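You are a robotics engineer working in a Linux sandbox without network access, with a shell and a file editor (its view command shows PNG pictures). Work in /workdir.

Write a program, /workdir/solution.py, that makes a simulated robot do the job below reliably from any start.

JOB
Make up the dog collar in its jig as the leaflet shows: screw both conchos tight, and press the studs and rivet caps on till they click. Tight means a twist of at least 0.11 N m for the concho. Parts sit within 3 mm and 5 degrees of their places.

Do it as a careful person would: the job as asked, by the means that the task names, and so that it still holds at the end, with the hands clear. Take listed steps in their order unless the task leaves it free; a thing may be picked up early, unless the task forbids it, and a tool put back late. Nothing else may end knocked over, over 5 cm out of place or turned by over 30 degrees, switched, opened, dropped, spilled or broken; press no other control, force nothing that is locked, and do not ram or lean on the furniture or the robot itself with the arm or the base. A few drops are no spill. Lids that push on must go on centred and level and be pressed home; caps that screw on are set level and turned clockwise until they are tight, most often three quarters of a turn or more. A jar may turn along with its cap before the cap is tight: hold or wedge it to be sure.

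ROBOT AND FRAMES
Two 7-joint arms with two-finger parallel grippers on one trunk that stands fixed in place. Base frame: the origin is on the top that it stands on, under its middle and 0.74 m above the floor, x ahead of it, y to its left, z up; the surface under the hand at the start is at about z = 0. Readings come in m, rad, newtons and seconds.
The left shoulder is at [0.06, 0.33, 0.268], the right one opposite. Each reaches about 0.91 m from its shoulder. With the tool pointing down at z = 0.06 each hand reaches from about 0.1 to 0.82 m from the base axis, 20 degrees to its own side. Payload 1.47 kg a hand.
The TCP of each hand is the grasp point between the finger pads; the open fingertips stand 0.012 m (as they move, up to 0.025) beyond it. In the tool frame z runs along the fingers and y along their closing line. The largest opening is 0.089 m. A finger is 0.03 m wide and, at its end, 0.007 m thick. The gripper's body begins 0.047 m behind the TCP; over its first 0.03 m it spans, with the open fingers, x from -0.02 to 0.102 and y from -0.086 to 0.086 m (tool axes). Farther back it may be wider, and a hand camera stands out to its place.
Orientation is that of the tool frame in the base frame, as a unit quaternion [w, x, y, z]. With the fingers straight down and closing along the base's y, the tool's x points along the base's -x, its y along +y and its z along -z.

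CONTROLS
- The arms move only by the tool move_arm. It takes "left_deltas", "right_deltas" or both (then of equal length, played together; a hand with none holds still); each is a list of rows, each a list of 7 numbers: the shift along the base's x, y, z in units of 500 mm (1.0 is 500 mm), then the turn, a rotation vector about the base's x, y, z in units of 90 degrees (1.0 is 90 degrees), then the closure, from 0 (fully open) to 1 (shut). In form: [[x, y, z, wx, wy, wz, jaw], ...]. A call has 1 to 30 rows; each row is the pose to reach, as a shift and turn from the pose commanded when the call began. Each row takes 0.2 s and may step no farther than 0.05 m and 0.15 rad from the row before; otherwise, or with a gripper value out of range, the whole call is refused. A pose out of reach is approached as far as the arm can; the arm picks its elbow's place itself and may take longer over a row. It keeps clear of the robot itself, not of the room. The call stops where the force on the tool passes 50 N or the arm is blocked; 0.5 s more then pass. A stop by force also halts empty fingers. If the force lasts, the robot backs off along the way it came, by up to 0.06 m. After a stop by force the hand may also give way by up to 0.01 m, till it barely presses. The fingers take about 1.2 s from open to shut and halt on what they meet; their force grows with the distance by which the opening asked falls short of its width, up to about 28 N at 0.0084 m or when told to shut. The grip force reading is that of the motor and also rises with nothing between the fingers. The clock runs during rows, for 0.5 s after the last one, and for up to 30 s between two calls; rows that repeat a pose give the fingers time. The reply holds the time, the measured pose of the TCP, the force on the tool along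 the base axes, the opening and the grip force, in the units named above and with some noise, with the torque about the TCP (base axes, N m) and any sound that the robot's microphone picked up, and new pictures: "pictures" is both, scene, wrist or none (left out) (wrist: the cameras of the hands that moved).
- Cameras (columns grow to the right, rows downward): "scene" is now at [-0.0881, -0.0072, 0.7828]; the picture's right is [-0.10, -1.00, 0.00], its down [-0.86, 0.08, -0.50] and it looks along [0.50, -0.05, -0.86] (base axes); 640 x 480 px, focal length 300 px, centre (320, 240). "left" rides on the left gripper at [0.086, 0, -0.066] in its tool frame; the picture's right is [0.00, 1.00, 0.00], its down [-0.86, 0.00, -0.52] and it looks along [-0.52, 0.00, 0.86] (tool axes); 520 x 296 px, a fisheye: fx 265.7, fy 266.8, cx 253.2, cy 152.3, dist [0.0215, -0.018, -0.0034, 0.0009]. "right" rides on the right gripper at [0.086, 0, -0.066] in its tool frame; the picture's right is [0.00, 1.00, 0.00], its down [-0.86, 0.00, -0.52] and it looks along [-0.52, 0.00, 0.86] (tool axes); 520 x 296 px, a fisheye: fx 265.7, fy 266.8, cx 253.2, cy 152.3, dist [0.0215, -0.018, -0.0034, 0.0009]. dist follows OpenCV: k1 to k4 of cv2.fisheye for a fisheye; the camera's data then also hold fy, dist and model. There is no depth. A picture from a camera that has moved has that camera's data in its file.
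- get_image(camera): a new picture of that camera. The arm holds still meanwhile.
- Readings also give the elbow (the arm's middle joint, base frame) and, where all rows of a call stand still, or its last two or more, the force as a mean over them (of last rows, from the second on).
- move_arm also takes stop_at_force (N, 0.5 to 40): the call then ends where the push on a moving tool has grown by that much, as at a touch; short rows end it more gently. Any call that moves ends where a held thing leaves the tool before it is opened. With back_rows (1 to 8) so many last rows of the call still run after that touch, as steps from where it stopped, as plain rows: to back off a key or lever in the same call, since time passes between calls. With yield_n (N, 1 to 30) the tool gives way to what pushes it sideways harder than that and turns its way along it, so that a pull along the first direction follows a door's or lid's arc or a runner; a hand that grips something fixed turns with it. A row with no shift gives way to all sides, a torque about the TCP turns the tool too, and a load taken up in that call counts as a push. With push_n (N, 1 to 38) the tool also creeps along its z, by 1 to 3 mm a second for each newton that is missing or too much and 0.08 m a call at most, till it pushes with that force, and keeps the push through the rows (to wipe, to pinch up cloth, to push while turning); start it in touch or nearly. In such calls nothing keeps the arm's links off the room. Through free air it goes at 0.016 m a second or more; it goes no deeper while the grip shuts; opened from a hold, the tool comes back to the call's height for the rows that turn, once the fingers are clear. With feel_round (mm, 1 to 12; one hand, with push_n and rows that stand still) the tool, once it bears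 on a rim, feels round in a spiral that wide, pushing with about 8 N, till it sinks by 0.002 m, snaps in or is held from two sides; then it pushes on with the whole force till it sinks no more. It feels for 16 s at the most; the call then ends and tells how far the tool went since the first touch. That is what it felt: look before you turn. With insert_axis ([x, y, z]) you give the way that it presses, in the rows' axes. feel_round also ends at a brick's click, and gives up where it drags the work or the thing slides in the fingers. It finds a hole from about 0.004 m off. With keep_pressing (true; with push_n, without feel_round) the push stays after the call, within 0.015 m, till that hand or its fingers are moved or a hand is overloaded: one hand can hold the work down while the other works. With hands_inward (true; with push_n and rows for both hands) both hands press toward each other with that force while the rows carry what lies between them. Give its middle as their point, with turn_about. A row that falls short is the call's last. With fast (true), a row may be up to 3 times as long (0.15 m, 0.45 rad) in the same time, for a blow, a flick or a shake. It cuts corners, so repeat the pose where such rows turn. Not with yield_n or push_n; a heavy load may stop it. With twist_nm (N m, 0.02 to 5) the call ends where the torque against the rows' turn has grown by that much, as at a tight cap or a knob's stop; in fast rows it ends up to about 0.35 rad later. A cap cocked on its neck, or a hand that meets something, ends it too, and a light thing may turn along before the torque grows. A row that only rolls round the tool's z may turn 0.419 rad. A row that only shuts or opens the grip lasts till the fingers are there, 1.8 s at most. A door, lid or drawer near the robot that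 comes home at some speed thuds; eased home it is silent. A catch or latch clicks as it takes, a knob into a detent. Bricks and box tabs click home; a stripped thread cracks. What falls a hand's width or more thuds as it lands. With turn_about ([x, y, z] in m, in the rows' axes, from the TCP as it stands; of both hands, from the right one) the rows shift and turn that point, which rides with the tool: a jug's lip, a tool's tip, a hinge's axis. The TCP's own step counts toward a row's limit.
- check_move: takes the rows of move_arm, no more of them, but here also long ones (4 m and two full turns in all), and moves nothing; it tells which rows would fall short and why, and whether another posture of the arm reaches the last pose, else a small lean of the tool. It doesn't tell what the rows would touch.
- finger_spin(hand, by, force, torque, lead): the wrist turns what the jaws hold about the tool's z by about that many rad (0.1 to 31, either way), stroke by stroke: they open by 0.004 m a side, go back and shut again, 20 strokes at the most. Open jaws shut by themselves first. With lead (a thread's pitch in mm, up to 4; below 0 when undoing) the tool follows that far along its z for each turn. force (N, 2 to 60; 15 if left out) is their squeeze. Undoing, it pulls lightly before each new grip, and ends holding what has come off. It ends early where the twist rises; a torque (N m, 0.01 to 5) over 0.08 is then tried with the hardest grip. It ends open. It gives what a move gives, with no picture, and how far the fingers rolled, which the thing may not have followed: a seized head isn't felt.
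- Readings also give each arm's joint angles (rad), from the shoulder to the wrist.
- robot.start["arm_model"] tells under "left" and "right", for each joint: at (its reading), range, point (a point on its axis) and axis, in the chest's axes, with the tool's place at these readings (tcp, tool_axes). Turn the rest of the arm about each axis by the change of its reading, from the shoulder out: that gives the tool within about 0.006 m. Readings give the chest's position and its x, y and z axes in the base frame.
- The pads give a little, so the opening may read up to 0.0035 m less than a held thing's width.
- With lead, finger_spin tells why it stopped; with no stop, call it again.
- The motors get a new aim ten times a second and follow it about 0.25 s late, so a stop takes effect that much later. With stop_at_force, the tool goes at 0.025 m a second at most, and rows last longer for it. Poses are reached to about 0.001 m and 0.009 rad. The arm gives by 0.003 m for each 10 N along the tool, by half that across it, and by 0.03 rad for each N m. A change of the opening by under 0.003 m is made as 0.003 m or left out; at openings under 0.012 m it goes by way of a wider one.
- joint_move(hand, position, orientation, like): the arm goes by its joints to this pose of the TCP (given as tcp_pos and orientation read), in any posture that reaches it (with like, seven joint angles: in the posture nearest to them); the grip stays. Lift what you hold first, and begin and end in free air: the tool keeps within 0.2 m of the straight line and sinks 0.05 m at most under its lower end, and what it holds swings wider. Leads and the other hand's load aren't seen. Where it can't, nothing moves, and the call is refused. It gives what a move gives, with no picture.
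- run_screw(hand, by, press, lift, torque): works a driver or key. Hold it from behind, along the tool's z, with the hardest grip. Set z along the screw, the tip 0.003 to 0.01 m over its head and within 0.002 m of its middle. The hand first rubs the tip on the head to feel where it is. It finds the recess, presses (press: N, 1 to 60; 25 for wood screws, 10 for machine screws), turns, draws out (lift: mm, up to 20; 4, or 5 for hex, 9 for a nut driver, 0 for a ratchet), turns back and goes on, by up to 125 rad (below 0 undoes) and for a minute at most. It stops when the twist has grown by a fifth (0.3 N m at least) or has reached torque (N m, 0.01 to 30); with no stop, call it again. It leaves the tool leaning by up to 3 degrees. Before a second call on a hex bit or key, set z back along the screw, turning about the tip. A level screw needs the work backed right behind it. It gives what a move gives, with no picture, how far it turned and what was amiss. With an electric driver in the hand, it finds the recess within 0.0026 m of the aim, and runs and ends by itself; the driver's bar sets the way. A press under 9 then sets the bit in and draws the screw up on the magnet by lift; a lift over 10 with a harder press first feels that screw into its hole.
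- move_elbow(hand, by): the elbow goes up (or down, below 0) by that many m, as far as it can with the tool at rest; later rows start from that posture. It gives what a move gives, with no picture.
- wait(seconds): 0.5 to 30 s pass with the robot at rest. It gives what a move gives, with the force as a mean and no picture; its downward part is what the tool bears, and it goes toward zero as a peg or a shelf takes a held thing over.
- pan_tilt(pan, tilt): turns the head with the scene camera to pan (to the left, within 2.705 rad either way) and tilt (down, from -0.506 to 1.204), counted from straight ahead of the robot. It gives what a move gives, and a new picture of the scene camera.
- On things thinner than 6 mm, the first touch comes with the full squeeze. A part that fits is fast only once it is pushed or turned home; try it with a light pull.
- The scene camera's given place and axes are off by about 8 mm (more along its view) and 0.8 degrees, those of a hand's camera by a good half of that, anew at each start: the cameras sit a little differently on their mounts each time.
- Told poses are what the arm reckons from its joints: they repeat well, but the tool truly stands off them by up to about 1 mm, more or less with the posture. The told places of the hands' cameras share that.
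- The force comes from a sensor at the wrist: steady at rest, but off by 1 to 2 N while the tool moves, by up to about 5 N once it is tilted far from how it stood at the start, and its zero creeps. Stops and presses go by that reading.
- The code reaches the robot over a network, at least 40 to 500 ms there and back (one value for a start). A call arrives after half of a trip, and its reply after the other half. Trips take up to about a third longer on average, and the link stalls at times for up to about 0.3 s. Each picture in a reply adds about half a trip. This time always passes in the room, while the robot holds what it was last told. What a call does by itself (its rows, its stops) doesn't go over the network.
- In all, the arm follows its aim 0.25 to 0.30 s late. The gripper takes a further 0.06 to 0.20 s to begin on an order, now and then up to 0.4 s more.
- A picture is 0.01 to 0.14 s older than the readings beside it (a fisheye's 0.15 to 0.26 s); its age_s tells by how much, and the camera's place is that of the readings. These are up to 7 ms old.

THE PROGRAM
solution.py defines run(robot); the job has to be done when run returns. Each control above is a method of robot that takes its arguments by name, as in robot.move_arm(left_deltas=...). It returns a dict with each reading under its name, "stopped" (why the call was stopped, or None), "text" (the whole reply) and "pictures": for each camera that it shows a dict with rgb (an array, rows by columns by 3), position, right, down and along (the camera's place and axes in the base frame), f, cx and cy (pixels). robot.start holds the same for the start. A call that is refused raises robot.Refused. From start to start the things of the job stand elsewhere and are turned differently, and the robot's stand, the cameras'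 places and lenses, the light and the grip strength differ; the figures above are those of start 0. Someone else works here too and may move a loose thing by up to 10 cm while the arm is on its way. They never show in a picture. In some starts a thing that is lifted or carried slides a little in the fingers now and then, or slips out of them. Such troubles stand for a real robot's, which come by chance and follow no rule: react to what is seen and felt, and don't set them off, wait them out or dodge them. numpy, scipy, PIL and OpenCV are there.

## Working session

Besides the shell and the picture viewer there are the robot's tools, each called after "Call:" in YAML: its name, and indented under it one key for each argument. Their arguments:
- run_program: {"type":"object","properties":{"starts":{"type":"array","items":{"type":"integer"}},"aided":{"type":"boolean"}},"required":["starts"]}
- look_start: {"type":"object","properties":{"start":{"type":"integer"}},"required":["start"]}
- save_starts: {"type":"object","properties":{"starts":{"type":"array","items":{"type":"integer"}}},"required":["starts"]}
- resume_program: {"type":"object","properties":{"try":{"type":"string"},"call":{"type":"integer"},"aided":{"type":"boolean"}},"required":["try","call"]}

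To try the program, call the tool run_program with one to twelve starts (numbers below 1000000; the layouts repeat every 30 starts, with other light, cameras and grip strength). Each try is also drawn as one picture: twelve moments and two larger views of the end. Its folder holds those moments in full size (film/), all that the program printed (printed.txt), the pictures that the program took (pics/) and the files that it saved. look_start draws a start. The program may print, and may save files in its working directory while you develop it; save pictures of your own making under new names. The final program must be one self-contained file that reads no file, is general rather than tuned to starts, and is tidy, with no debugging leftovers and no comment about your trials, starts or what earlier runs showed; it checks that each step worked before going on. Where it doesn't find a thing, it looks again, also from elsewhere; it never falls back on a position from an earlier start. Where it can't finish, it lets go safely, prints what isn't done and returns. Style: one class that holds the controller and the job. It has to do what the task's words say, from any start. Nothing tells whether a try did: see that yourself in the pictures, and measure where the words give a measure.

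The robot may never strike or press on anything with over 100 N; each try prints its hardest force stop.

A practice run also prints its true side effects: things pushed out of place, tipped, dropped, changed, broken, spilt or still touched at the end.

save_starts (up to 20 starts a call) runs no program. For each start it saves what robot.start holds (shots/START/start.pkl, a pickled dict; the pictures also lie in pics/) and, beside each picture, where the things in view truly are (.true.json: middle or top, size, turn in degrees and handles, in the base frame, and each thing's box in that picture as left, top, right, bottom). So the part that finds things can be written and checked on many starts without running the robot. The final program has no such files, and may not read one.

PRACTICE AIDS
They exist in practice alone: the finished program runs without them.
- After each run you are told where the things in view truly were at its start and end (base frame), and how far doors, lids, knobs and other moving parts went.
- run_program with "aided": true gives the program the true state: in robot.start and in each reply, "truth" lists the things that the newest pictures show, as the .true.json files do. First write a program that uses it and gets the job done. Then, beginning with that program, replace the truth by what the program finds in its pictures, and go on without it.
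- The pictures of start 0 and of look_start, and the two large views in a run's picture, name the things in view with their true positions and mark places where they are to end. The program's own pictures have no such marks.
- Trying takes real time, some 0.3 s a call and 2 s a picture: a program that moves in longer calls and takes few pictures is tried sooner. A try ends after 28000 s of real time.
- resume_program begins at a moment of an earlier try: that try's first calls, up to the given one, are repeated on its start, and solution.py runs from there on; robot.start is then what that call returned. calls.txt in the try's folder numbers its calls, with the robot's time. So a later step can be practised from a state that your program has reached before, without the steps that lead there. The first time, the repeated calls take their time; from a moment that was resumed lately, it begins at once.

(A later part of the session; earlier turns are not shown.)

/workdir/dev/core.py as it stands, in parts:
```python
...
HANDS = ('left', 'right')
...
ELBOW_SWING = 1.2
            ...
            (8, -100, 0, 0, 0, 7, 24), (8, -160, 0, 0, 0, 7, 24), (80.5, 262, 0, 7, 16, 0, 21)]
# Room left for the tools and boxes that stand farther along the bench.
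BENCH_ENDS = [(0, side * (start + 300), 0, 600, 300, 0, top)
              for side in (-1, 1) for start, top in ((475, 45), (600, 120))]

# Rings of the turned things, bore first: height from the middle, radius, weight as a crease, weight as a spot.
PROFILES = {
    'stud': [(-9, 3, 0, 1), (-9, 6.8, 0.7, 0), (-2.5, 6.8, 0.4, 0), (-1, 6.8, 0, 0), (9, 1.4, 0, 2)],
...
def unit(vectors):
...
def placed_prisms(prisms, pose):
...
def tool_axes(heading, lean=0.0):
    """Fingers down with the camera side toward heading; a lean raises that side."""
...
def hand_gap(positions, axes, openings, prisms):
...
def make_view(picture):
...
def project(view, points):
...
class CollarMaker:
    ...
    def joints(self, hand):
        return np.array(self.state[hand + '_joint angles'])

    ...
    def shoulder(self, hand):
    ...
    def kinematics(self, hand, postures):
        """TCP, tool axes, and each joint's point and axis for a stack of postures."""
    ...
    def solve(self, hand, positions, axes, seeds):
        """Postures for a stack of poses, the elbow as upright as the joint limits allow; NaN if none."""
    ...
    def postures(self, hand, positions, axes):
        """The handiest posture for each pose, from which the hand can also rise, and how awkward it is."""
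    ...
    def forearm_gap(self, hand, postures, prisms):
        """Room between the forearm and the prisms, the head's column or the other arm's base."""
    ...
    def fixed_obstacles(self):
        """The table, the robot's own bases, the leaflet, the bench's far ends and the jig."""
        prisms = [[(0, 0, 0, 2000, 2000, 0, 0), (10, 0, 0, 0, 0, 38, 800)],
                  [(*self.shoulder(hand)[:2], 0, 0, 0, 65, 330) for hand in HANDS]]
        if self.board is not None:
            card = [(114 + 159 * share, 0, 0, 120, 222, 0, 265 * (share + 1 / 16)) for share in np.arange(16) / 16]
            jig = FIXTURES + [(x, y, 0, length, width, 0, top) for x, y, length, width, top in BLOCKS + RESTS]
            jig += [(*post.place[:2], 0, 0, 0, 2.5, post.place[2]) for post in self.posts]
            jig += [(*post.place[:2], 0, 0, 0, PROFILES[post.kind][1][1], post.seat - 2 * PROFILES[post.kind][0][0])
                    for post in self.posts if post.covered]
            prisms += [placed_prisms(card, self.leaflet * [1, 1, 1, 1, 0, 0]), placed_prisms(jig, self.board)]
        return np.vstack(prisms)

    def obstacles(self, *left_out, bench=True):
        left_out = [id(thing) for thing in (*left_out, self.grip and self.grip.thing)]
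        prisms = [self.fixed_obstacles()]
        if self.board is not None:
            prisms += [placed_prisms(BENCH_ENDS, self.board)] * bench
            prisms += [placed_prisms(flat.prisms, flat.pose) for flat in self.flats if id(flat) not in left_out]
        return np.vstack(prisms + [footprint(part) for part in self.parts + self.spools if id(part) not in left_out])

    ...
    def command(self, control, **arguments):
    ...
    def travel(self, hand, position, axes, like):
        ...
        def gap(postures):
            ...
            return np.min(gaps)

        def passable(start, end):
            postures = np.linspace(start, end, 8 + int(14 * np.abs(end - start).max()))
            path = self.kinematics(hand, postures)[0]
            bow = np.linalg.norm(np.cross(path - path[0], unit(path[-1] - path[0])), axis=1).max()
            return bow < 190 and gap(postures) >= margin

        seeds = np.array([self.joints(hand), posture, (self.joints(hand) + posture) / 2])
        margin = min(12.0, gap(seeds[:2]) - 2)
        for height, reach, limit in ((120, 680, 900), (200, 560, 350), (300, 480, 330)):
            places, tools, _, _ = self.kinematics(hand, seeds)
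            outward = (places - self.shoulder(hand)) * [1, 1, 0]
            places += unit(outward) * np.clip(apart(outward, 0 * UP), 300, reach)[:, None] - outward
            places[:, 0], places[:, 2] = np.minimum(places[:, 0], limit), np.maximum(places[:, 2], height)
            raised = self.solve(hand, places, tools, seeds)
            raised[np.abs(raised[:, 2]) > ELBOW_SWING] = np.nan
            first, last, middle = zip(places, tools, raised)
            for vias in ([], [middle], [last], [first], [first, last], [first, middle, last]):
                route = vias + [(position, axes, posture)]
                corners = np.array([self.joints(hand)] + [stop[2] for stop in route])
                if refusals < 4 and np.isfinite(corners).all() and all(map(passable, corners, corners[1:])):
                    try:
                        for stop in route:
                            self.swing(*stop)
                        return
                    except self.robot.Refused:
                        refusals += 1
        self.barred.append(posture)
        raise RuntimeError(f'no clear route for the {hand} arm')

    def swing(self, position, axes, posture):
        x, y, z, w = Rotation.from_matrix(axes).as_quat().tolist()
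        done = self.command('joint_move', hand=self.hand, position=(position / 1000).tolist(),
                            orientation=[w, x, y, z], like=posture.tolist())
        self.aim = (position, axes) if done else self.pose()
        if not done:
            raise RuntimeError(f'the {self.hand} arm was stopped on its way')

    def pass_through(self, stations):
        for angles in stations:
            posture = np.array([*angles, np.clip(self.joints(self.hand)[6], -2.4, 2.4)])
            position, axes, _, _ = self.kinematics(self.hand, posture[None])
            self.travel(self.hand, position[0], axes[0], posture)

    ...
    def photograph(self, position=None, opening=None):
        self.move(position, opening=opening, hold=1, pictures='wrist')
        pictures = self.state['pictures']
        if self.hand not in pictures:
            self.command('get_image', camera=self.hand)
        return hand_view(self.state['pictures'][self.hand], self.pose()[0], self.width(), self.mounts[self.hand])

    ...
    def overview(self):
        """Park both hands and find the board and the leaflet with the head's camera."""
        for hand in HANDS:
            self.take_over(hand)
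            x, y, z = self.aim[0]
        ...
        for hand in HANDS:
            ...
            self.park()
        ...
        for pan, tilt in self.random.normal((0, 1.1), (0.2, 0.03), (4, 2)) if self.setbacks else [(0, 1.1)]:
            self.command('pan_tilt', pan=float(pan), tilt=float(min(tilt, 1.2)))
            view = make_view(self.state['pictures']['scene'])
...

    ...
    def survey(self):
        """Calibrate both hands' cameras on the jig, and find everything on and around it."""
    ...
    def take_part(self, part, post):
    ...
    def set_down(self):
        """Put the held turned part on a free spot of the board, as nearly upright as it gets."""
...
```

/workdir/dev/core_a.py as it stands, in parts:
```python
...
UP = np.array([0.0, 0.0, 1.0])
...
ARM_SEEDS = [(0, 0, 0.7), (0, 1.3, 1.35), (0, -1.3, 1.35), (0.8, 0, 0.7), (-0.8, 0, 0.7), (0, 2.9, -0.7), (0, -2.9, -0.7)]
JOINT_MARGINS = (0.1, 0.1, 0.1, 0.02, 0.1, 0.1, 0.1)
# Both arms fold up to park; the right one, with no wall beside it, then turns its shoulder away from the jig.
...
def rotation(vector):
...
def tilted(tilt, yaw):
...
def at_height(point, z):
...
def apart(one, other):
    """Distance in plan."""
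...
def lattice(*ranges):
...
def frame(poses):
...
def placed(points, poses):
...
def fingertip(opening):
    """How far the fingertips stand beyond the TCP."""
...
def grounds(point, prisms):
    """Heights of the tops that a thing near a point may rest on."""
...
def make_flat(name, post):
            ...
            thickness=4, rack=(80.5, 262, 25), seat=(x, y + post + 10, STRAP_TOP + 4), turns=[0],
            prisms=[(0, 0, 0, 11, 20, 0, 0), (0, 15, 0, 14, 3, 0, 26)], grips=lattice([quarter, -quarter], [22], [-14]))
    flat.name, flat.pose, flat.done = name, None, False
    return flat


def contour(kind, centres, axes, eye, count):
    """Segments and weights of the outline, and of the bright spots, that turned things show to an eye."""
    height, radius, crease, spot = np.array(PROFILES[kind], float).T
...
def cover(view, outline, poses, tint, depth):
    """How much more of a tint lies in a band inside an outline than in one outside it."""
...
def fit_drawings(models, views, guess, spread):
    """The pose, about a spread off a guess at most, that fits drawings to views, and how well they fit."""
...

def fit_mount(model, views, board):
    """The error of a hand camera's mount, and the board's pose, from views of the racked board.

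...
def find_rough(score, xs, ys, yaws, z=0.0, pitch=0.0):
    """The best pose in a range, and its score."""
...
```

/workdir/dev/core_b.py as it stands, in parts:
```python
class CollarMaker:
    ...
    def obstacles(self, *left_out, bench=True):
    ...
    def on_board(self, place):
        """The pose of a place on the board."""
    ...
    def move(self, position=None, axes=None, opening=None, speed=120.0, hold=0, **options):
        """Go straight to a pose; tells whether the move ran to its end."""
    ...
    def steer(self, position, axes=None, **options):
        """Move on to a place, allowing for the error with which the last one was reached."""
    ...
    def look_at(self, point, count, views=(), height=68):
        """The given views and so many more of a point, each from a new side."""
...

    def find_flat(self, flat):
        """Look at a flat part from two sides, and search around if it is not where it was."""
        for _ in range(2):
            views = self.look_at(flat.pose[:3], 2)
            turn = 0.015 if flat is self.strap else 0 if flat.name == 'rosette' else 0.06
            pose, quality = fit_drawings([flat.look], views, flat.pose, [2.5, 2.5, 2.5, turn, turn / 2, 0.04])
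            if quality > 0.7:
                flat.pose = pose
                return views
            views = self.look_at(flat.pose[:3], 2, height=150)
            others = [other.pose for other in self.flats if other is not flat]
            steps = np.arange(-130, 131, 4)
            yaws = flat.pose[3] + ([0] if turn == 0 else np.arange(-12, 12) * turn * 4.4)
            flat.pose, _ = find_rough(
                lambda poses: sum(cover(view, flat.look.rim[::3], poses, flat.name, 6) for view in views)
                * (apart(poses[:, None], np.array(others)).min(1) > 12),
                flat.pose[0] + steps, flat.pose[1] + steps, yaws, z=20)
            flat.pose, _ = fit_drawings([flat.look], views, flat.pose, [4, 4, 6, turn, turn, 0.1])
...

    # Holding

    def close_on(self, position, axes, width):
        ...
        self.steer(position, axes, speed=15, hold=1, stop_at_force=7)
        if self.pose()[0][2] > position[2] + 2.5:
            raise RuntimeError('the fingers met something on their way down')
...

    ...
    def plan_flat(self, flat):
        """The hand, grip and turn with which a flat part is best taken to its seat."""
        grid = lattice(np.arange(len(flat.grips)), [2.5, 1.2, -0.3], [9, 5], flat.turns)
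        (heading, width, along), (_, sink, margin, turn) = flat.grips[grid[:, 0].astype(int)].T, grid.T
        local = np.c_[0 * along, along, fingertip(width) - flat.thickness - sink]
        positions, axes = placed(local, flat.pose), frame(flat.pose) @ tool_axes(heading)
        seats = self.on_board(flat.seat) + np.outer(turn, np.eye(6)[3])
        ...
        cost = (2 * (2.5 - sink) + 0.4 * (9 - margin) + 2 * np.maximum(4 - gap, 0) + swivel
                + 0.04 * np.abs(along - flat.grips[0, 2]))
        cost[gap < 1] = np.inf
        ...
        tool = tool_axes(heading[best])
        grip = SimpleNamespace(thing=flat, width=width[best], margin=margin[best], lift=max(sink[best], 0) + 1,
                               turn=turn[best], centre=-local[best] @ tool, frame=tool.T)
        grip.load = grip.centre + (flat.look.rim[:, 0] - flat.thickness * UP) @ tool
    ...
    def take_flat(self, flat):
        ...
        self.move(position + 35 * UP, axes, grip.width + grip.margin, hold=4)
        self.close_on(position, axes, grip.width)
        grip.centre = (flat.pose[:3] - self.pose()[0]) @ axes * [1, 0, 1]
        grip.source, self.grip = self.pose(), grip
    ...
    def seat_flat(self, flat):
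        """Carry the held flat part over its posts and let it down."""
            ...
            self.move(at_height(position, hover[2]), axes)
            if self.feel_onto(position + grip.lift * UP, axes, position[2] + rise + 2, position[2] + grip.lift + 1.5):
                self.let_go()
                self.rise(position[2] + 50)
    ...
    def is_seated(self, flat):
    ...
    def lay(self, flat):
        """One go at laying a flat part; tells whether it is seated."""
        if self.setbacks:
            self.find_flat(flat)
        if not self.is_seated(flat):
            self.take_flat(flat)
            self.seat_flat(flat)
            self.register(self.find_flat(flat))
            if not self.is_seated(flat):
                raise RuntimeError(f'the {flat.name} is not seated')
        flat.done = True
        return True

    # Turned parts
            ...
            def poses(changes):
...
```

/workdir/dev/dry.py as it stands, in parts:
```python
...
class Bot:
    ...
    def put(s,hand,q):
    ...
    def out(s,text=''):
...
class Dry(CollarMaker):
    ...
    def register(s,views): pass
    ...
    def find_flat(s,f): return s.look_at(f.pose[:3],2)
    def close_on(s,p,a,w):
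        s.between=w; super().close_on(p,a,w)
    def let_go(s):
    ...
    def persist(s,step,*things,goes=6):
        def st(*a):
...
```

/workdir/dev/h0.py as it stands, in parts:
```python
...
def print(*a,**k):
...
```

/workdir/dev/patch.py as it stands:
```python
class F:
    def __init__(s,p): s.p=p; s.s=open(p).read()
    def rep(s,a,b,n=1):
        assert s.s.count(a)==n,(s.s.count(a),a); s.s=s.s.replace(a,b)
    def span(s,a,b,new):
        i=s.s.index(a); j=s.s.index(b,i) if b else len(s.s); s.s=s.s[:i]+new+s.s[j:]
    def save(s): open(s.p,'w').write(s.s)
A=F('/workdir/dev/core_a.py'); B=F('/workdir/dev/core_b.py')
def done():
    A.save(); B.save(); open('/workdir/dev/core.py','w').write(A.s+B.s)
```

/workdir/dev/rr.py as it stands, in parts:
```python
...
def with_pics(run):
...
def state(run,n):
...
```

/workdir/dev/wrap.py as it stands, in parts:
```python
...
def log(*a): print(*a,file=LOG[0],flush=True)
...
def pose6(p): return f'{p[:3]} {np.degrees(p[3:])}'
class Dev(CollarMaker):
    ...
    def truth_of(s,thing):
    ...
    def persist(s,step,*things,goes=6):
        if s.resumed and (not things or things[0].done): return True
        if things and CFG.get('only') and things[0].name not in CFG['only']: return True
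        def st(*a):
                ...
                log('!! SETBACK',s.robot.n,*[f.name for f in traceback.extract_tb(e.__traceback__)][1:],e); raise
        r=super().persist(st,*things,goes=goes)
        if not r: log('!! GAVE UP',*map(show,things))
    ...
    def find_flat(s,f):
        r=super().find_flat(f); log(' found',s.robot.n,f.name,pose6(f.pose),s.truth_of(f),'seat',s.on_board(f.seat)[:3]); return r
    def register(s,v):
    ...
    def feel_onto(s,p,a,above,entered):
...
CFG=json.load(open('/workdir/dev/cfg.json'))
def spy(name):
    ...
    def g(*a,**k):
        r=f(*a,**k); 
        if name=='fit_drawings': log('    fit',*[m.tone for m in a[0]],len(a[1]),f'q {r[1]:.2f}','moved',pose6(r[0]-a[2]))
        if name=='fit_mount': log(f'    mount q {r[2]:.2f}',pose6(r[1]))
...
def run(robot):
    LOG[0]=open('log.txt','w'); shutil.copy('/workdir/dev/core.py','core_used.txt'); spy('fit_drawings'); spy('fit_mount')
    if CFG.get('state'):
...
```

```bash
cd /workdir; cat > /tmp/p.py <<'E'
from patch import *
A.rep("JOINT_MARGINS = (0.1, 0.1, 0.1, 0.02, 0.1, 0.1, 0.1)","JOINT_MARGINS = (0.1, 0.1, 0.1, 0.02, 0.02, 0.1, 0.1)")
A.rep("""prisms=[(0, 0, 0, 11, 20, 0, 0), (0, 15, 0, 14, 3, 0, 26)], grips=lattice([quarter, -quarter], [22], [-14]))
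    flat.name, flat.pose, flat.done = name, None, False
""","""prisms=[(0, 0, 0, 11, 20, 0, 0), (0, 15, 0, 14, 3, 0, 26)],
            grips=np.vstack([lattice([quarter, -quarter], [22], [-14]), lattice([0, np.pi], [40], [0])]))
    flat.name, flat.pose, flat.done = name, None, False
    # The changes of pose that move its rim by a millimetre.
    half_x, half_y, _ = np.abs(flat.look.rim).max((0, 1))
    flat.sway = np.array([1, 1, 1, (name != 'rosette') / half_y, 1 / half_y, 1 / half_x])
""")
A.rep("""def fit_mount(model""","""def fit_fallen(flat, views, guess, prisms):
    \"\"\"The pose of a flat part that may lean on something, and how well it fits.\"\"\"
    starts = guess + lattice([0], [0], [-4, 4], [0], [-5, 0, 5], [-5, 0, 5]) * flat.sway
    pose, _ = max((fit_drawings([flat.look], views, start, 3 * flat.sway) for start in starts), key=lambda fit: fit[1])
    pose, quality = fit_drawings([flat.look], views, pose, 1.5 * flat.sway)
    for top in grounds(pose[:3], prisms) + flat.thickness:
        if np.abs(placed(flat.look.rim, pose)[..., 2] - top).max() < 2:
            pose = np.array([*pose[:2], top, pose[3], 0, 0])
    return pose, quality


def fit_mount(model""")
B.span("    def find_flat(self, flat):","    # Holding",'''    def find_flat(self, flat):
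        """Search for a flat part around where it was last, and look at it from three sides."""
        others = np.array([other.pose for other in self.flats if other is not flat])
        steps, turns = np.arange(-130, 131, 4), np.unique(np.arange(-16, 16) * 4 * flat.sway[3])
        for _ in range(2):
            views = self.look_at(flat.pose[:3], 2, height=150)
            flat.pose, _ = find_rough(
                lambda poses: sum(cover(view, flat.look.rim[::3], poses, flat.name, 6) for view in views)
                * (apart(poses[:, None], others).min(1) > 12),
                flat.pose[0] + steps, flat.pose[1] + steps, flat.pose[3] + turns, z=20)
            views = self.look_at(flat.pose[:3], 3)
            flat.pose, quality = fit_fallen(flat, views, flat.pose, self.obstacles(flat))
            if quality > 0.7:
                return views
        raise RuntimeError(f'the {flat.name} is not to be seen')

''')
B.span("        grid = lattice(np.arange(len(flat.grips))","        positions, axes = placed(local",'''        index, offset, sink, margin, turn = lattice(
            np.arange(len(flat.grips)), [0, -9, 9], [2.5, 1.2, -0.3], [9, 5], flat.turns).T
        heading, width, along = flat.grips[index.astype(int)].T
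        local = (np.c_[0 * along, along, fingertip(width) - flat.thickness - sink]
                 + offset[:, None] * tilted(np.pi / 2, heading))
''')
B.rep("""                + 0.04 * np.abs(along - flat.grips[0, 2]))""","""                + 0.04 * np.abs(along - flat.grips[0, 2]) + 0.4 * np.abs(offset) + 3 * (width == 40))""")
B.rep("""lift=max(sink[best], 0) + 1,
                               turn""","""sink=sink[best],
                               turn""")
B.rep("""        self.close_on(position, axes, grip.width)
        grip.centre = (flat.pose""","""        self.close_on(position, axes, grip.width, touch=grip.sink < 0)
        grip.centre = (flat.pose""")
B.rep("""            if self.feel_onto(position + grip.lift * UP, axes, position[2] + rise + 2, position[2] + grip.lift + 1.5):
""","""            release = position + (max(grip.sink, 0) + 1) * UP
            if self.feel_onto(release, axes, position[2] + rise + 2, release[2] + 1.5):
""")
B.span("    def close_on(","        if self.pose()[0][2] > position[2] + 2.5",'''    def close_on(self, position, axes, width, touch=False):
        """Come down round a thing, if need be till the fingertips touch its support, and shut the fingers on it."""
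        self.clicked = False
        self.move(position + 13 * UP, axes, hold=2)
        self.steer(position - 1.2 * touch * UP, axes, speed=15, hold=1, stop_at_force=7)
''')
B.span("        if self.setbacks:\n            self.find_flat(flat)","        flat.done = True",'''        if self.setbacks:
            self.register(self.find_flat(flat))
        if not self.is_seated(flat):
            self.take_flat(flat)
            self.seat_flat(flat)
            views = self.look_at(flat.pose[:3], 2)
            flat.pose, quality = fit_drawings([flat.look], views, flat.pose, flat.sway * [2.5, 2.5, 2.5, 2, 1, 0.6])
            self.register(views)
            if quality < 0.7 or not self.is_seated(flat):
                raise RuntimeError(f'the {flat.name} is not seated')
''')
done()
s=open('wrap.py').read()
s=s.replace("""    def close_on(s,p,a,w):
        try: super().close_on(p,a,w)""","""    def seat_flat(s,f):
        k=s.__dict__.setdefault('drops',{}); key=f.name+str(f.seat[1]); k[key]=k.get(key,0)+1
        g=s.grip; log(' holds',f.name,g.centre,'w',g.width,'sink',g.sink,'margin',g.margin)
        if k[key]<=CFG.get('drop',0):
            rnd=np.random.default_rng([k[key],len(k),int(s.board[0]*100)]); p,a=s.aim; share=max(rnd.uniform(-0.2,1),0)
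            seat=s.on_board(f.seat)+g.turn*np.eye(6)[3]; A=frame(seat)@g.frame.T; P=at_height(seat[:3]-A@g.centre,p[2])+frame(s.board)@[45*(f is s.strap),0,0]
            mid=p+share*(P-p); mid[2]=max(mid[2],(54+f.thickness*UP-A@g.centre)[2]); A=rotation(share*Rotation.from_matrix(A@a.T).as_rotvec())@a
            s.move(mid,A); s.grip=None; s.move(mid+np.r_[rnd.normal(0,9,2),0],rotation(rnd.normal(0,0.05,3)*[f is not s.strap,1,0])@A,opening=g.width+14,hold=1); s.grip=g; s.let_go(); BAD[0]-=1
            raise RuntimeError('DEV DROP')
        super().seat_flat(f)
    def close_on(s,p,a,w,**k):
        try: super().close_on(p,a,w,**k)""")
s=s.replace("        if things and CFG.get('only')","        if things and CFG.get('only')").replace("        r=super().persist(st,*things,goes=goes)","        r=super().persist(st,*things,goes=goes+CFG.get('drop',0))")
s=s.replace("""        r=super().find_flat(f); log(' found',s.robot.n,f.name,pose6(f.pose),s.truth_of(f),'seat',s.on_board(f.seat)[:3]); return r""","""        try: return super().find_flat(f)
        finally: log(' found',s.robot.n,f.name,pose6(f.pose),s.truth_of(f))""")
s=s.replace("        if name=='fit_drawings': log(","        if name=='fit_fallen': log(f'    fallen q {r[1]:.2f}',pose6(r[0]),'from',pose6(a[2]))\n        if name=='fit_drawings' and sys._getframe(1).f_code.co_name not in('<genexpr>','fit_fallen'): log(").replace("spy('fit_drawings'); spy('fit_mount')","spy('fit_drawings'); spy('fit_mount'); spy('fit_fallen')")
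open('wrap.py','w').write(s)
s=open('dry.py').read().replace("""    def close_on(s,p,a,w):
        s.between=w; super().close_on(p,a,w)""","""    def close_on(s,p,a,w,**k):
        s.between=w; super().close_on(p,a,w,**k)""")
open('dry.py','w').write(s)
E
dev/py /tmp/p.py; dev/py dry.py 0 3 | cut -c1-400; echo '{"bad":20,"time":3000,"drop":4,"only":["strap","plate","rosette","tab"]}' > dev/cfg.json
```

```text
== 3     fasten set_down travel stud on post 10 Setback: no clear route for the right arm.
Setback: no clear route for the right arm.
Setback: no clear route for the right arm.
The collar is made up.
  calls 548 pics 122 sim 907s cpu 67s rco0>0[375. -79.] rst90>22 rst90>90 rst90>22 lst90>25 lst90>22 lst90>22 rst90>27 []
```

```bash
cd /workdir; cat > /tmp/t.py <<'E'
from rr import *
from core import *
np.set_printoptions(precision=2,suppress=True,linewidth=200)
m=state('021_start123',553); m.barred=[]
for z in (25,70,120,200):
    for r in (140,165,195,225,250,300):
        P=np.array([60+r*0.8,-330-r*0.6,z]); A=tool_axes(np.array([0.5])); out=[]
        for s in (2.9,-2.9):
            seeds=np.array([[-0.64,0.1,0,2.3,s,-0.7,0]]); _,tool,_,h=m.kinematics('right',seeds)
            seeds[:,6]=np.arctan2(np.sum(np.cross(tool[:,:,1],A[:,:,1])*h[:,6],1),np.sum(tool[:,:,1]*A[:,:,1],1))
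            out.append(m.solve('right',P[None],A,seeds)[0])
        print(z,r,*out)
E
dev/py /tmp/t.py
```

```text
25 140 [-0.24 -0.11 -0.35  2.88  3.03 -0.36  2.15] [-1.05 -0.11  0.35  2.88 -3.03 -0.36  1.84]
25 165 [ 0.31 -0.05 -0.9   2.8   3.03 -0.37  2.15] [-1.6  -0.05  0.91  2.8  -3.03 -0.37  1.85]
25 195 [-1.3   0.06  0.69  2.7   3.03 -0.4   2.14] [ 0.01  0.06 -0.7   2.7  -3.03 -0.4   1.86]
25 225 [-0.94  0.13  0.34  2.59  3.03 -0.43  2.13] [-0.34  0.13 -0.34  2.59 -3.03 -0.43  1.87]
25 250 [-0.86  0.19  0.25  2.5   3.03 -0.45  2.13] [-0.43  0.19 -0.25  2.5  -3.03 -0.45  1.87]
25 300 [-0.78  0.31  0.17  2.32  3.03 -0.52  2.12] [-0.5   0.31 -0.17  2.32 -3.03 -0.52  1.88]
70 140 [-0.38 -0.3  -0.2   2.87  3.03 -0.57  2.16] [-0.9  -0.3   0.2   2.87 -3.03 -0.57  1.84]
70 165 [-0.31 -0.21 -0.28  2.78  3.03 -0.56  2.15] [-0.97 -0.21  0.28  2.78 -3.03 -0.56  1.85]
70 195 [-0.09 -0.12 -0.51  2.68  3.03 -0.57  2.14] [-1.2  -0.12  0.51  2.68 -3.03 -0.57  1.86]
70 225 [ 0.75 -0.06 -1.35  2.58  3.03 -0.58  2.13] [-2.04 -0.06  1.36  2.58 -3.03 -0.58  1.87]
70 250 [-1.4   0.08  0.8   2.49  3.03 -0.6   2.13] [ 0.11  0.08 -0.8   2.49 -3.03 -0.6   1.87]
70 300 [-0.92  0.21  0.32  2.3   3.03 -0.64  2.12] [-0.36  0.21 -0.32  2.3  -3.03 -0.64  1.88]
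120 140 [-0.39 -0.46 -0.17  2.81  3.03 -0.79  2.17] [-0.89 -0.46  0.17  2.81 -3.03 -0.79  1.83]
120 165 [-0.36 -0.36 -0.21  2.73  3.03 -0.77  2.16] [-0.92 -0.36  0.21  2.73 -3.03 -0.77  1.84]
120 195 [-0.29 -0.25 -0.29  2.64  3.03 -0.75  2.14] [-1.   -0.25  0.3   2.64 -3.03 -0.75  1.85]
120 225 [-0.11 -0.16 -0.48  2.54  3.03 -0.75  2.14] [-1.18 -0.16  0.48  2.54 -3.03 -0.75  1.86]
120 250 [ 0.28 -0.1  -0.88  2.45  3.03 -0.76  2.13] [-1.57 -0.1   0.88  2.45 -3.03 -0.76  1.87]
120 300 [-1.29  0.12  0.7   2.27  3.03 -0.79  2.12] [ 0.01  0.12 -0.7   2.27 -3.03 -0.79  1.88]
200 140 [-0.36 -0.62 -0.16  2.67  3.03 -1.09  2.2 ] [-0.93 -0.62  0.16  2.67 -3.03 -1.09  1.8 ]
200 165 [-0.35 -0.52 -0.19  2.6   3.03 -1.06  2.18] [-0.94 -0.52  0.19  2.6  -3.03 -1.06  1.82]
200 195 [-0.32 -0.4  -0.24  2.51  3.03 -1.03  2.16] [-0.97 -0.4   0.24  2.51 -3.03 -1.03  1.84]
200 225 [-0.25 -0.3  -0.32  2.41  3.03 -1.01  2.15] [-1.04 -0.3   0.32  2.41 -3.03 -1.01  1.85]
200 250 [-0.13 -0.22 -0.44  2.33  3.03 -1.01  2.14] [-1.15 -0.22  0.44  2.33 -3.03 -1.01  1.86]
200 300 [ 0.66 -0.1  -1.24  2.16  3.03 -1.02  2.12] [-1.95 -0.1   1.24  2.16 -3.03 -1.02  1.87]
```

```bash
cd /workdir; cat > /tmp/t.py <<'E'
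from rr import *
from core import *
import dry
np.set_printoptions(precision=2,suppress=True,linewidth=200)
b=dry.Bot(3); m=b.m=dry.Dry(b); m.n=3; m.seed=0; m.note=[]
for h in HANDS: b.put(h,np.array(b.st[h+'_joint angles']))
m.state=dict(b.st); m.survey()
for f in m.flats: f.pose=m.on_board(f.seat); f.done=True
p=[p for p in m.parts if p.centre[1]<-430][0]; m.parts=[p]
m.take_part(p,m.posts[9]); print(m.pose()[0],m.joints('right'),m.grip.width,np.degrees(np.arcsin(m.pose()[1][2,0])))
tr=m.travel
def travel(hand,position,axes,like):
    print('to',position,like,'from',m.joints(hand)); prisms=m.obstacles()
    posture=like; seeds = np.array([m.joints(hand), posture, (m.joints(hand) + posture) / 2])
    def info(a,b):
        q=np.linspace(a,b,30); tcp,tool,_,_=m.kinematics(hand,q); bow=np.linalg.norm(np.cross(tcp - tcp[0], unit(tcp[-1] - tcp[0])), axis=1).max()
        return f'hand {hand_gap(tcp,tool,m.width(),prisms).min():.0f} arm {m.forearm_gap(hand,q,prisms).min():.0f} bow {bow:.0f} zmin {tcp[:,2].min():.0f}' if np.isfinite(q).all() else 'nan'
    for height, reach, limit in ((120, 680, 900), (200, 560, 350), (300, 480, 330)):
        places, tools, _, _ = m.kinematics(hand, seeds)
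        outward = (places - m.shoulder(hand)) * [1, 1, 0]
        places += unit(outward) * np.clip(apart(outward, 0 * UP), 300, reach)[:, None] - outward
        places[:, 0], places[:, 2] = np.minimum(places[:, 0], limit), np.maximum(places[:, 2], height)
        r = m.solve(hand, places, tools, seeds); print(places,r,sep='\n')
        print('s-f',info(seeds[0],r[0]),'| f-l',info(r[0],r[1]),'| f-m',info(r[0],r[2]),'| m-l',info(r[2],r[1]),'| l-e',info(r[1],posture))
    tr(hand,position,axes,like)
m.travel=travel
m.set_down()
E
dev/py /tmp/t.py
```

```text
[ 222.18 -454.09   67.78] [-0.5  -0.08  0.    2.67  2.98 -0.55 -1.51] 13.6 5.000000000000003
to [370.73   0.92  71.53] [ 1.16  0.98 -0.    1.4  -0.63  1.8   2.68] from [-0.5  -0.08  0.    2.67  2.98 -0.55 -1.51]
[[ 298.28 -512.44  120.  ]
 [ 370.73    0.92  120.  ]
 [ 573.83  -71.81  120.  ]]
[[-0.56  0.08  0.    2.28  3.02 -0.77 -1.62]
 [ 1.17  0.81 -0.    1.44 -0.65  1.9   2.61]
 [ 0.32  0.35 -0.    2.05  1.06  0.67  0.72]]
s-f hand 40 arm 40 bow 2 zmin 68 | f-l hand -52 arm 40 bow 370 zmin 50 | f-m hand -50 arm 40 bow 232 zmin 115 | m-l hand -37 arm 40 bow 68 zmin 52 | l-e hand 7 arm 40 bow 2 zmin 37
[[ 298.28 -512.44  200.  ]
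 [ 350.      0.92  200.  ]
 [ 350.    -78.47  200.  ]]
[[-0.47 -0.04 -0.09  2.17  3.03 -1.   -1.66]
 [ 1.21  0.66 -0.    1.46 -0.65  2.03  2.56]
 [ 0.55 -0.51 -0.    2.77  0.94  0.6   1.06]]
s-f hand 40 arm 40 bow 9 zmin 68 | f-l hand -16 arm 40 bow 412 zmin 123 | f-m hand 40 arm 40 bow 221 zmin 197 | m-l hand 40 arm 40 bow 79 zmin 159 | l-e hand 7 arm 40 bow 6 zmin 37
[[ 298.28 -512.44  300.  ]
 [ 330.      0.92  300.  ]
 [ 330.   -114.39  300.  ]]
[[-0.41 -0.11 -0.15  1.95  3.03 -1.29 -1.68]
 [ 1.26  0.54 -0.    1.38 -0.69  2.22  2.45]
 [ 0.37 -0.8   0.    2.67  0.69  0.98  1.29]]
s-f hand 40 arm 40 bow 24 zmin 68 | f-l hand 38 arm 40 bow 455 zmin 215 | f-m hand 40 arm 40 bow 282 zmin 298 | m-l hand 40 arm 40 bow 43 zmin 270 | l-e hand 7 arm 40 bow 17 zmin 37Traceback (most recent call last):
  File "/tmp/t.py", line 27, in <module>
    m.set_down()
    ~~~~~~~~~~^^
  File "/workdir/dev/core.py", line 1390, in set_down
    self.travel(hand, positions[best] + 35 * UP, axes[best], posture)
    ~~~~~~~~~~~^^^^^^^^^^^^^^^^^^^^^^^^^^^^^^^^^^^^^^^^^^^^^^^^^^^^^^
  File "/tmp/t.py", line 25, in travel
    tr(hand,position,axes,like)
    ~~^^^^^^^^^^^^^^^^^^^^^^^^^
  File "/workdir/dev/core.py", line 882, in travel
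    raise RuntimeError(f'no clear route for the {hand} arm')
RuntimeError: no clear route for the right arm
```

```bash
cd /workdir; cat > /tmp/t.py <<'E'
from rr import *
from core import *
ims=[]
for run in ['021_start121','021_start124','021_start133','021_start139']:
    R=with_pics(run); n=[k for k in R if k and R[k][0]=='pan_tilt'][0]; p=R[n][2]['pictures']['scene']; im=cv2.imread(p['file']); v=make_view(dict(p,rgb=im[...,::-1]))
    for x in (600,700,800,900):
        q=project(v,np.array([[x,y,0] for y in range(-900,901,50)],float)); cv2.polylines(im,[np.c_[q.real,q.imag].astype(np.int32)],False,(0,0,255),1); cv2.putText(im,str(x),(int(q[27].real),int(q[27].imag)),0,0.4,(0,255,255))
    for y in (700,800,900):
        q=project(v,np.array([[x,y,0] for x in range(0,901,50)],float)); cv2.polylines(im,[np.c_[q.real,q.imag].astype(np.int32)],False,(255,0,0),1)
    ims.append(cv2.resize(im[:330],None,fx=1.4,fy=1.4))
cv2.imwrite('out.png',np.vstack([np.hstack(ims[:2]),np.hstack(ims[2:])]))
E
dev/py /tmp/t.py
```

```text
(no output)
```

View /workdir/dev/out.png

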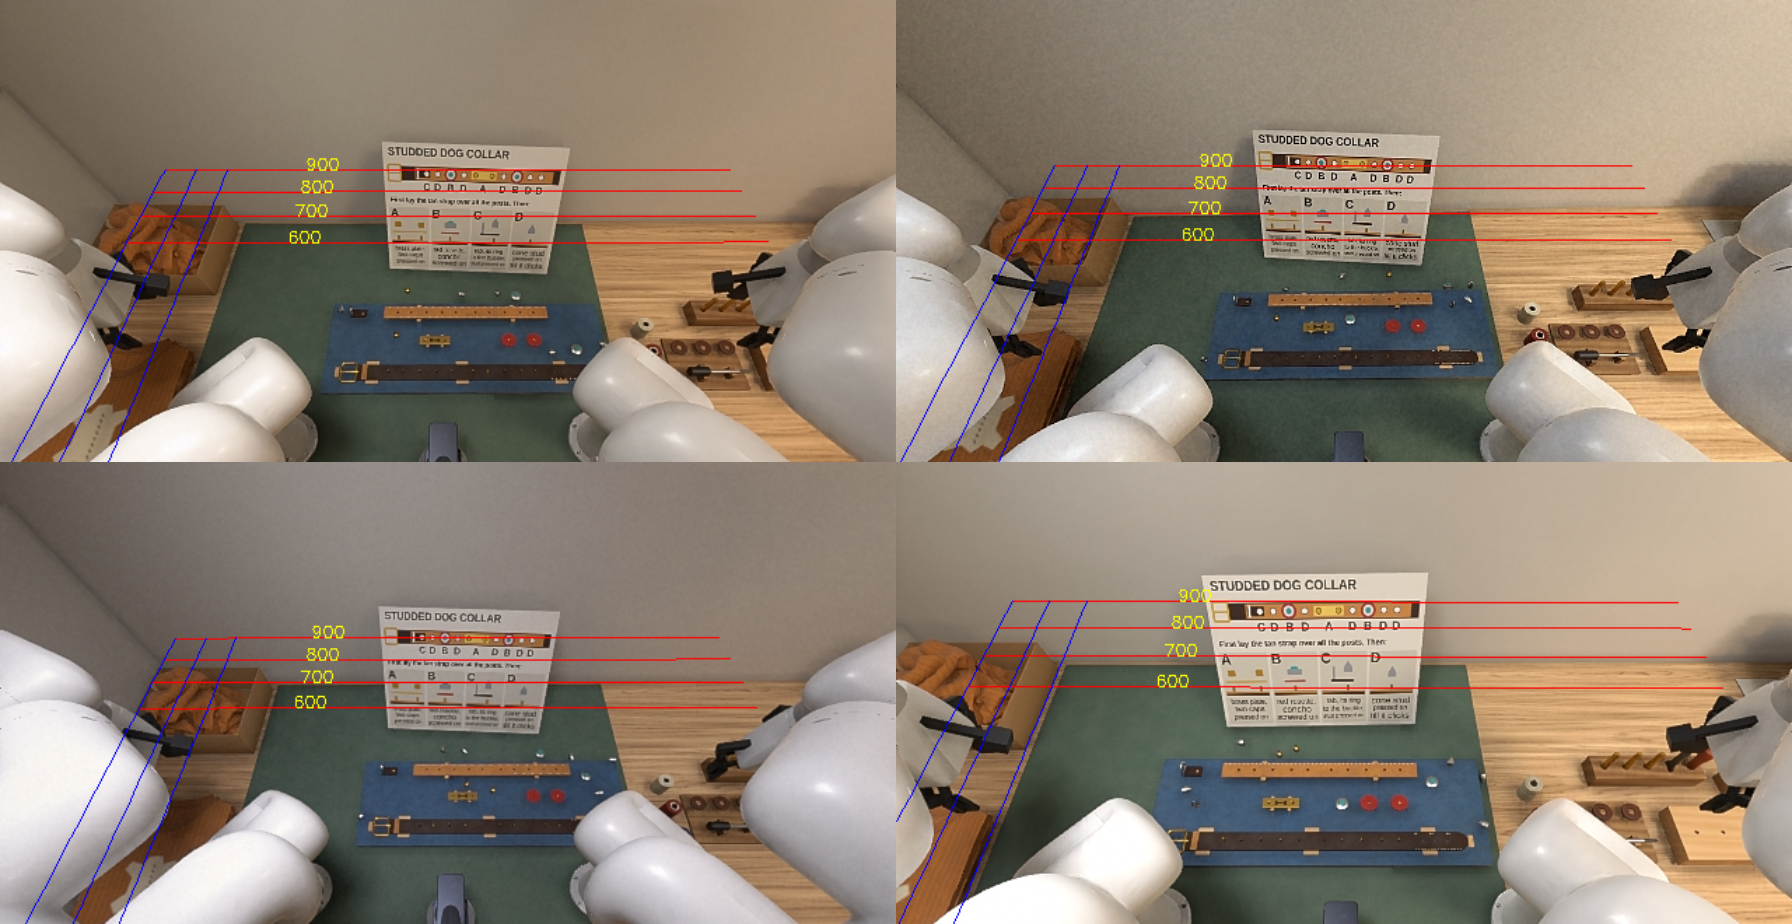

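```bash
cd /workdir; cat > /tmp/p.py <<'E'
from patch import *
A.span("# Room left for the tools","\n# Rings of the turned","""# Room left for the walls, and for the tools and boxes that stand farther along the bench.
SURROUNDINGS = [(670, 0, 0, 300, 1500, 0, 1500), (0, 1150, 0, 1500, 300, 0, 1500)] + [
    (0, side * (start + 300), 0, 600, 300, 0, top) for side in (-1, 1) for start, top in ((475, 45), (600, 120))]
""")
B.rep("placed_prisms(BENCH_ENDS, self.board)","placed_prisms(SURROUNDINGS, self.board)")
B.rep('''"""The table, the robot's own bases, the leaflet, the bench's far ends and the jig."""''','''"""The table, the robot's own bases, the leaflet and the jig."""''')
B.span("        def passable(start, end):","        self.barred.append(posture)",'''        seeds = np.array([self.joints(hand), posture, (self.joints(hand) + posture) / 2])
        margin = min(12.0, gap(seeds[:2]) - 2)
        for height, reach, limit in ((120, 680, 900), (200, 560, 350), (300, 480, 330)):
            places, tools, _, _ = self.kinematics(hand, seeds)
            outward = (places - self.shoulder(hand)) * [1, 1, 0]
            places += unit(outward) * np.clip(apart(outward, 0 * UP), 300, reach)[:, None] - outward
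            places[:, 0], places[:, 2] = np.minimum(places[:, 0], limit), np.maximum(places[:, 2], height)
            raised = self.solve(hand, places, tools, seeds)
            raised[np.abs(raised[:, 2]) > ELBOW_SWING] = np.nan
            first, last, middle = raised
            for vias in ([], [middle], [last], [first], [first, last], [first, middle, last]):
                corners = np.array([self.joints(hand), *vias, posture])
                if refusals > 3 or np.isnan(corners).any():
                    continue
                legs = [np.linspace(a, b, 8 + int(14 * np.abs(b - a).max())) for a, b in zip(corners, corners[1:])]
                if gap(np.vstack(legs)) >= margin:
                    try:
                        for leg in legs:
                            self.swing(leg)
                        self.aim = position, axes
                        return
                    except self.robot.Refused:
                        refusals += 1
''')
B.span("    def swing(self, position","    def pass_through",'''    def swing(self, postures):
        """Follow a straight run of postures by the joints, in halves where the hand's path bows far out."""
        path, axes, _, _ = self.kinematics(self.hand, postures)
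        if np.linalg.norm(np.cross(path - path[0], unit(path[-1] - path[0])), axis=1).max() > 170:
            self.swing(postures[:len(postures) // 2 + 1])
            self.swing(postures[len(postures) // 2:])
            return
        x, y, z, w = Rotation.from_matrix(axes[-1]).as_quat().tolist()
        done = self.command('joint_move', hand=self.hand, position=(path[-1] / 1000).tolist(),
                            orientation=[w, x, y, z], like=postures[-1].tolist())
        self.aim = self.pose()
        if not done:
            raise RuntimeError(f'the {self.hand} arm was stopped on its way')

''')
done()
E
dev/py /tmp/p.py; cat > /tmp/t.py <<'E'
from rr import *
from core import *
m=state('021_start123',553); m.barred=[]
r=np.random.default_rng(0); P=r.uniform([220,-400,30],[450,300,200],(300,3)); A=tool_axes(r.uniform(0,7,300),r.uniform(-.3,1,300))
for h in HANDS:
    q,c=m.postures(h,P,A); k=np.isfinite(c); q2=m.solve(h,P[k],A[k],q[k]); t,T,_,_=m.kinematics(h,q2); e=np.linalg.norm(t-P[k],axis=1); a=np.linalg.norm(T-A[k],axis=(1,2)); print(k.sum(),np.isnan(e).sum(),np.nanpercentile(e,[50,90,99,100]),np.nanmax(a))
E
dev/py /tmp/t.py; dev/py dry.py 0 3 | cut -c1-400
```

```text
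258 0 [0. 0. 0. 0.] 9.122405580579914e-07
273 0 [0. 0. 0. 0.] 3.7901112163240875e-06
== 3 The collar is made up.
  calls 550 pics 122 sim 909s cpu 65s rco0>0[375. -79.] rst90>22 rst90>90 rst90>22 lst90>25 lst90>22 lst90>22 rst90>27 []
```

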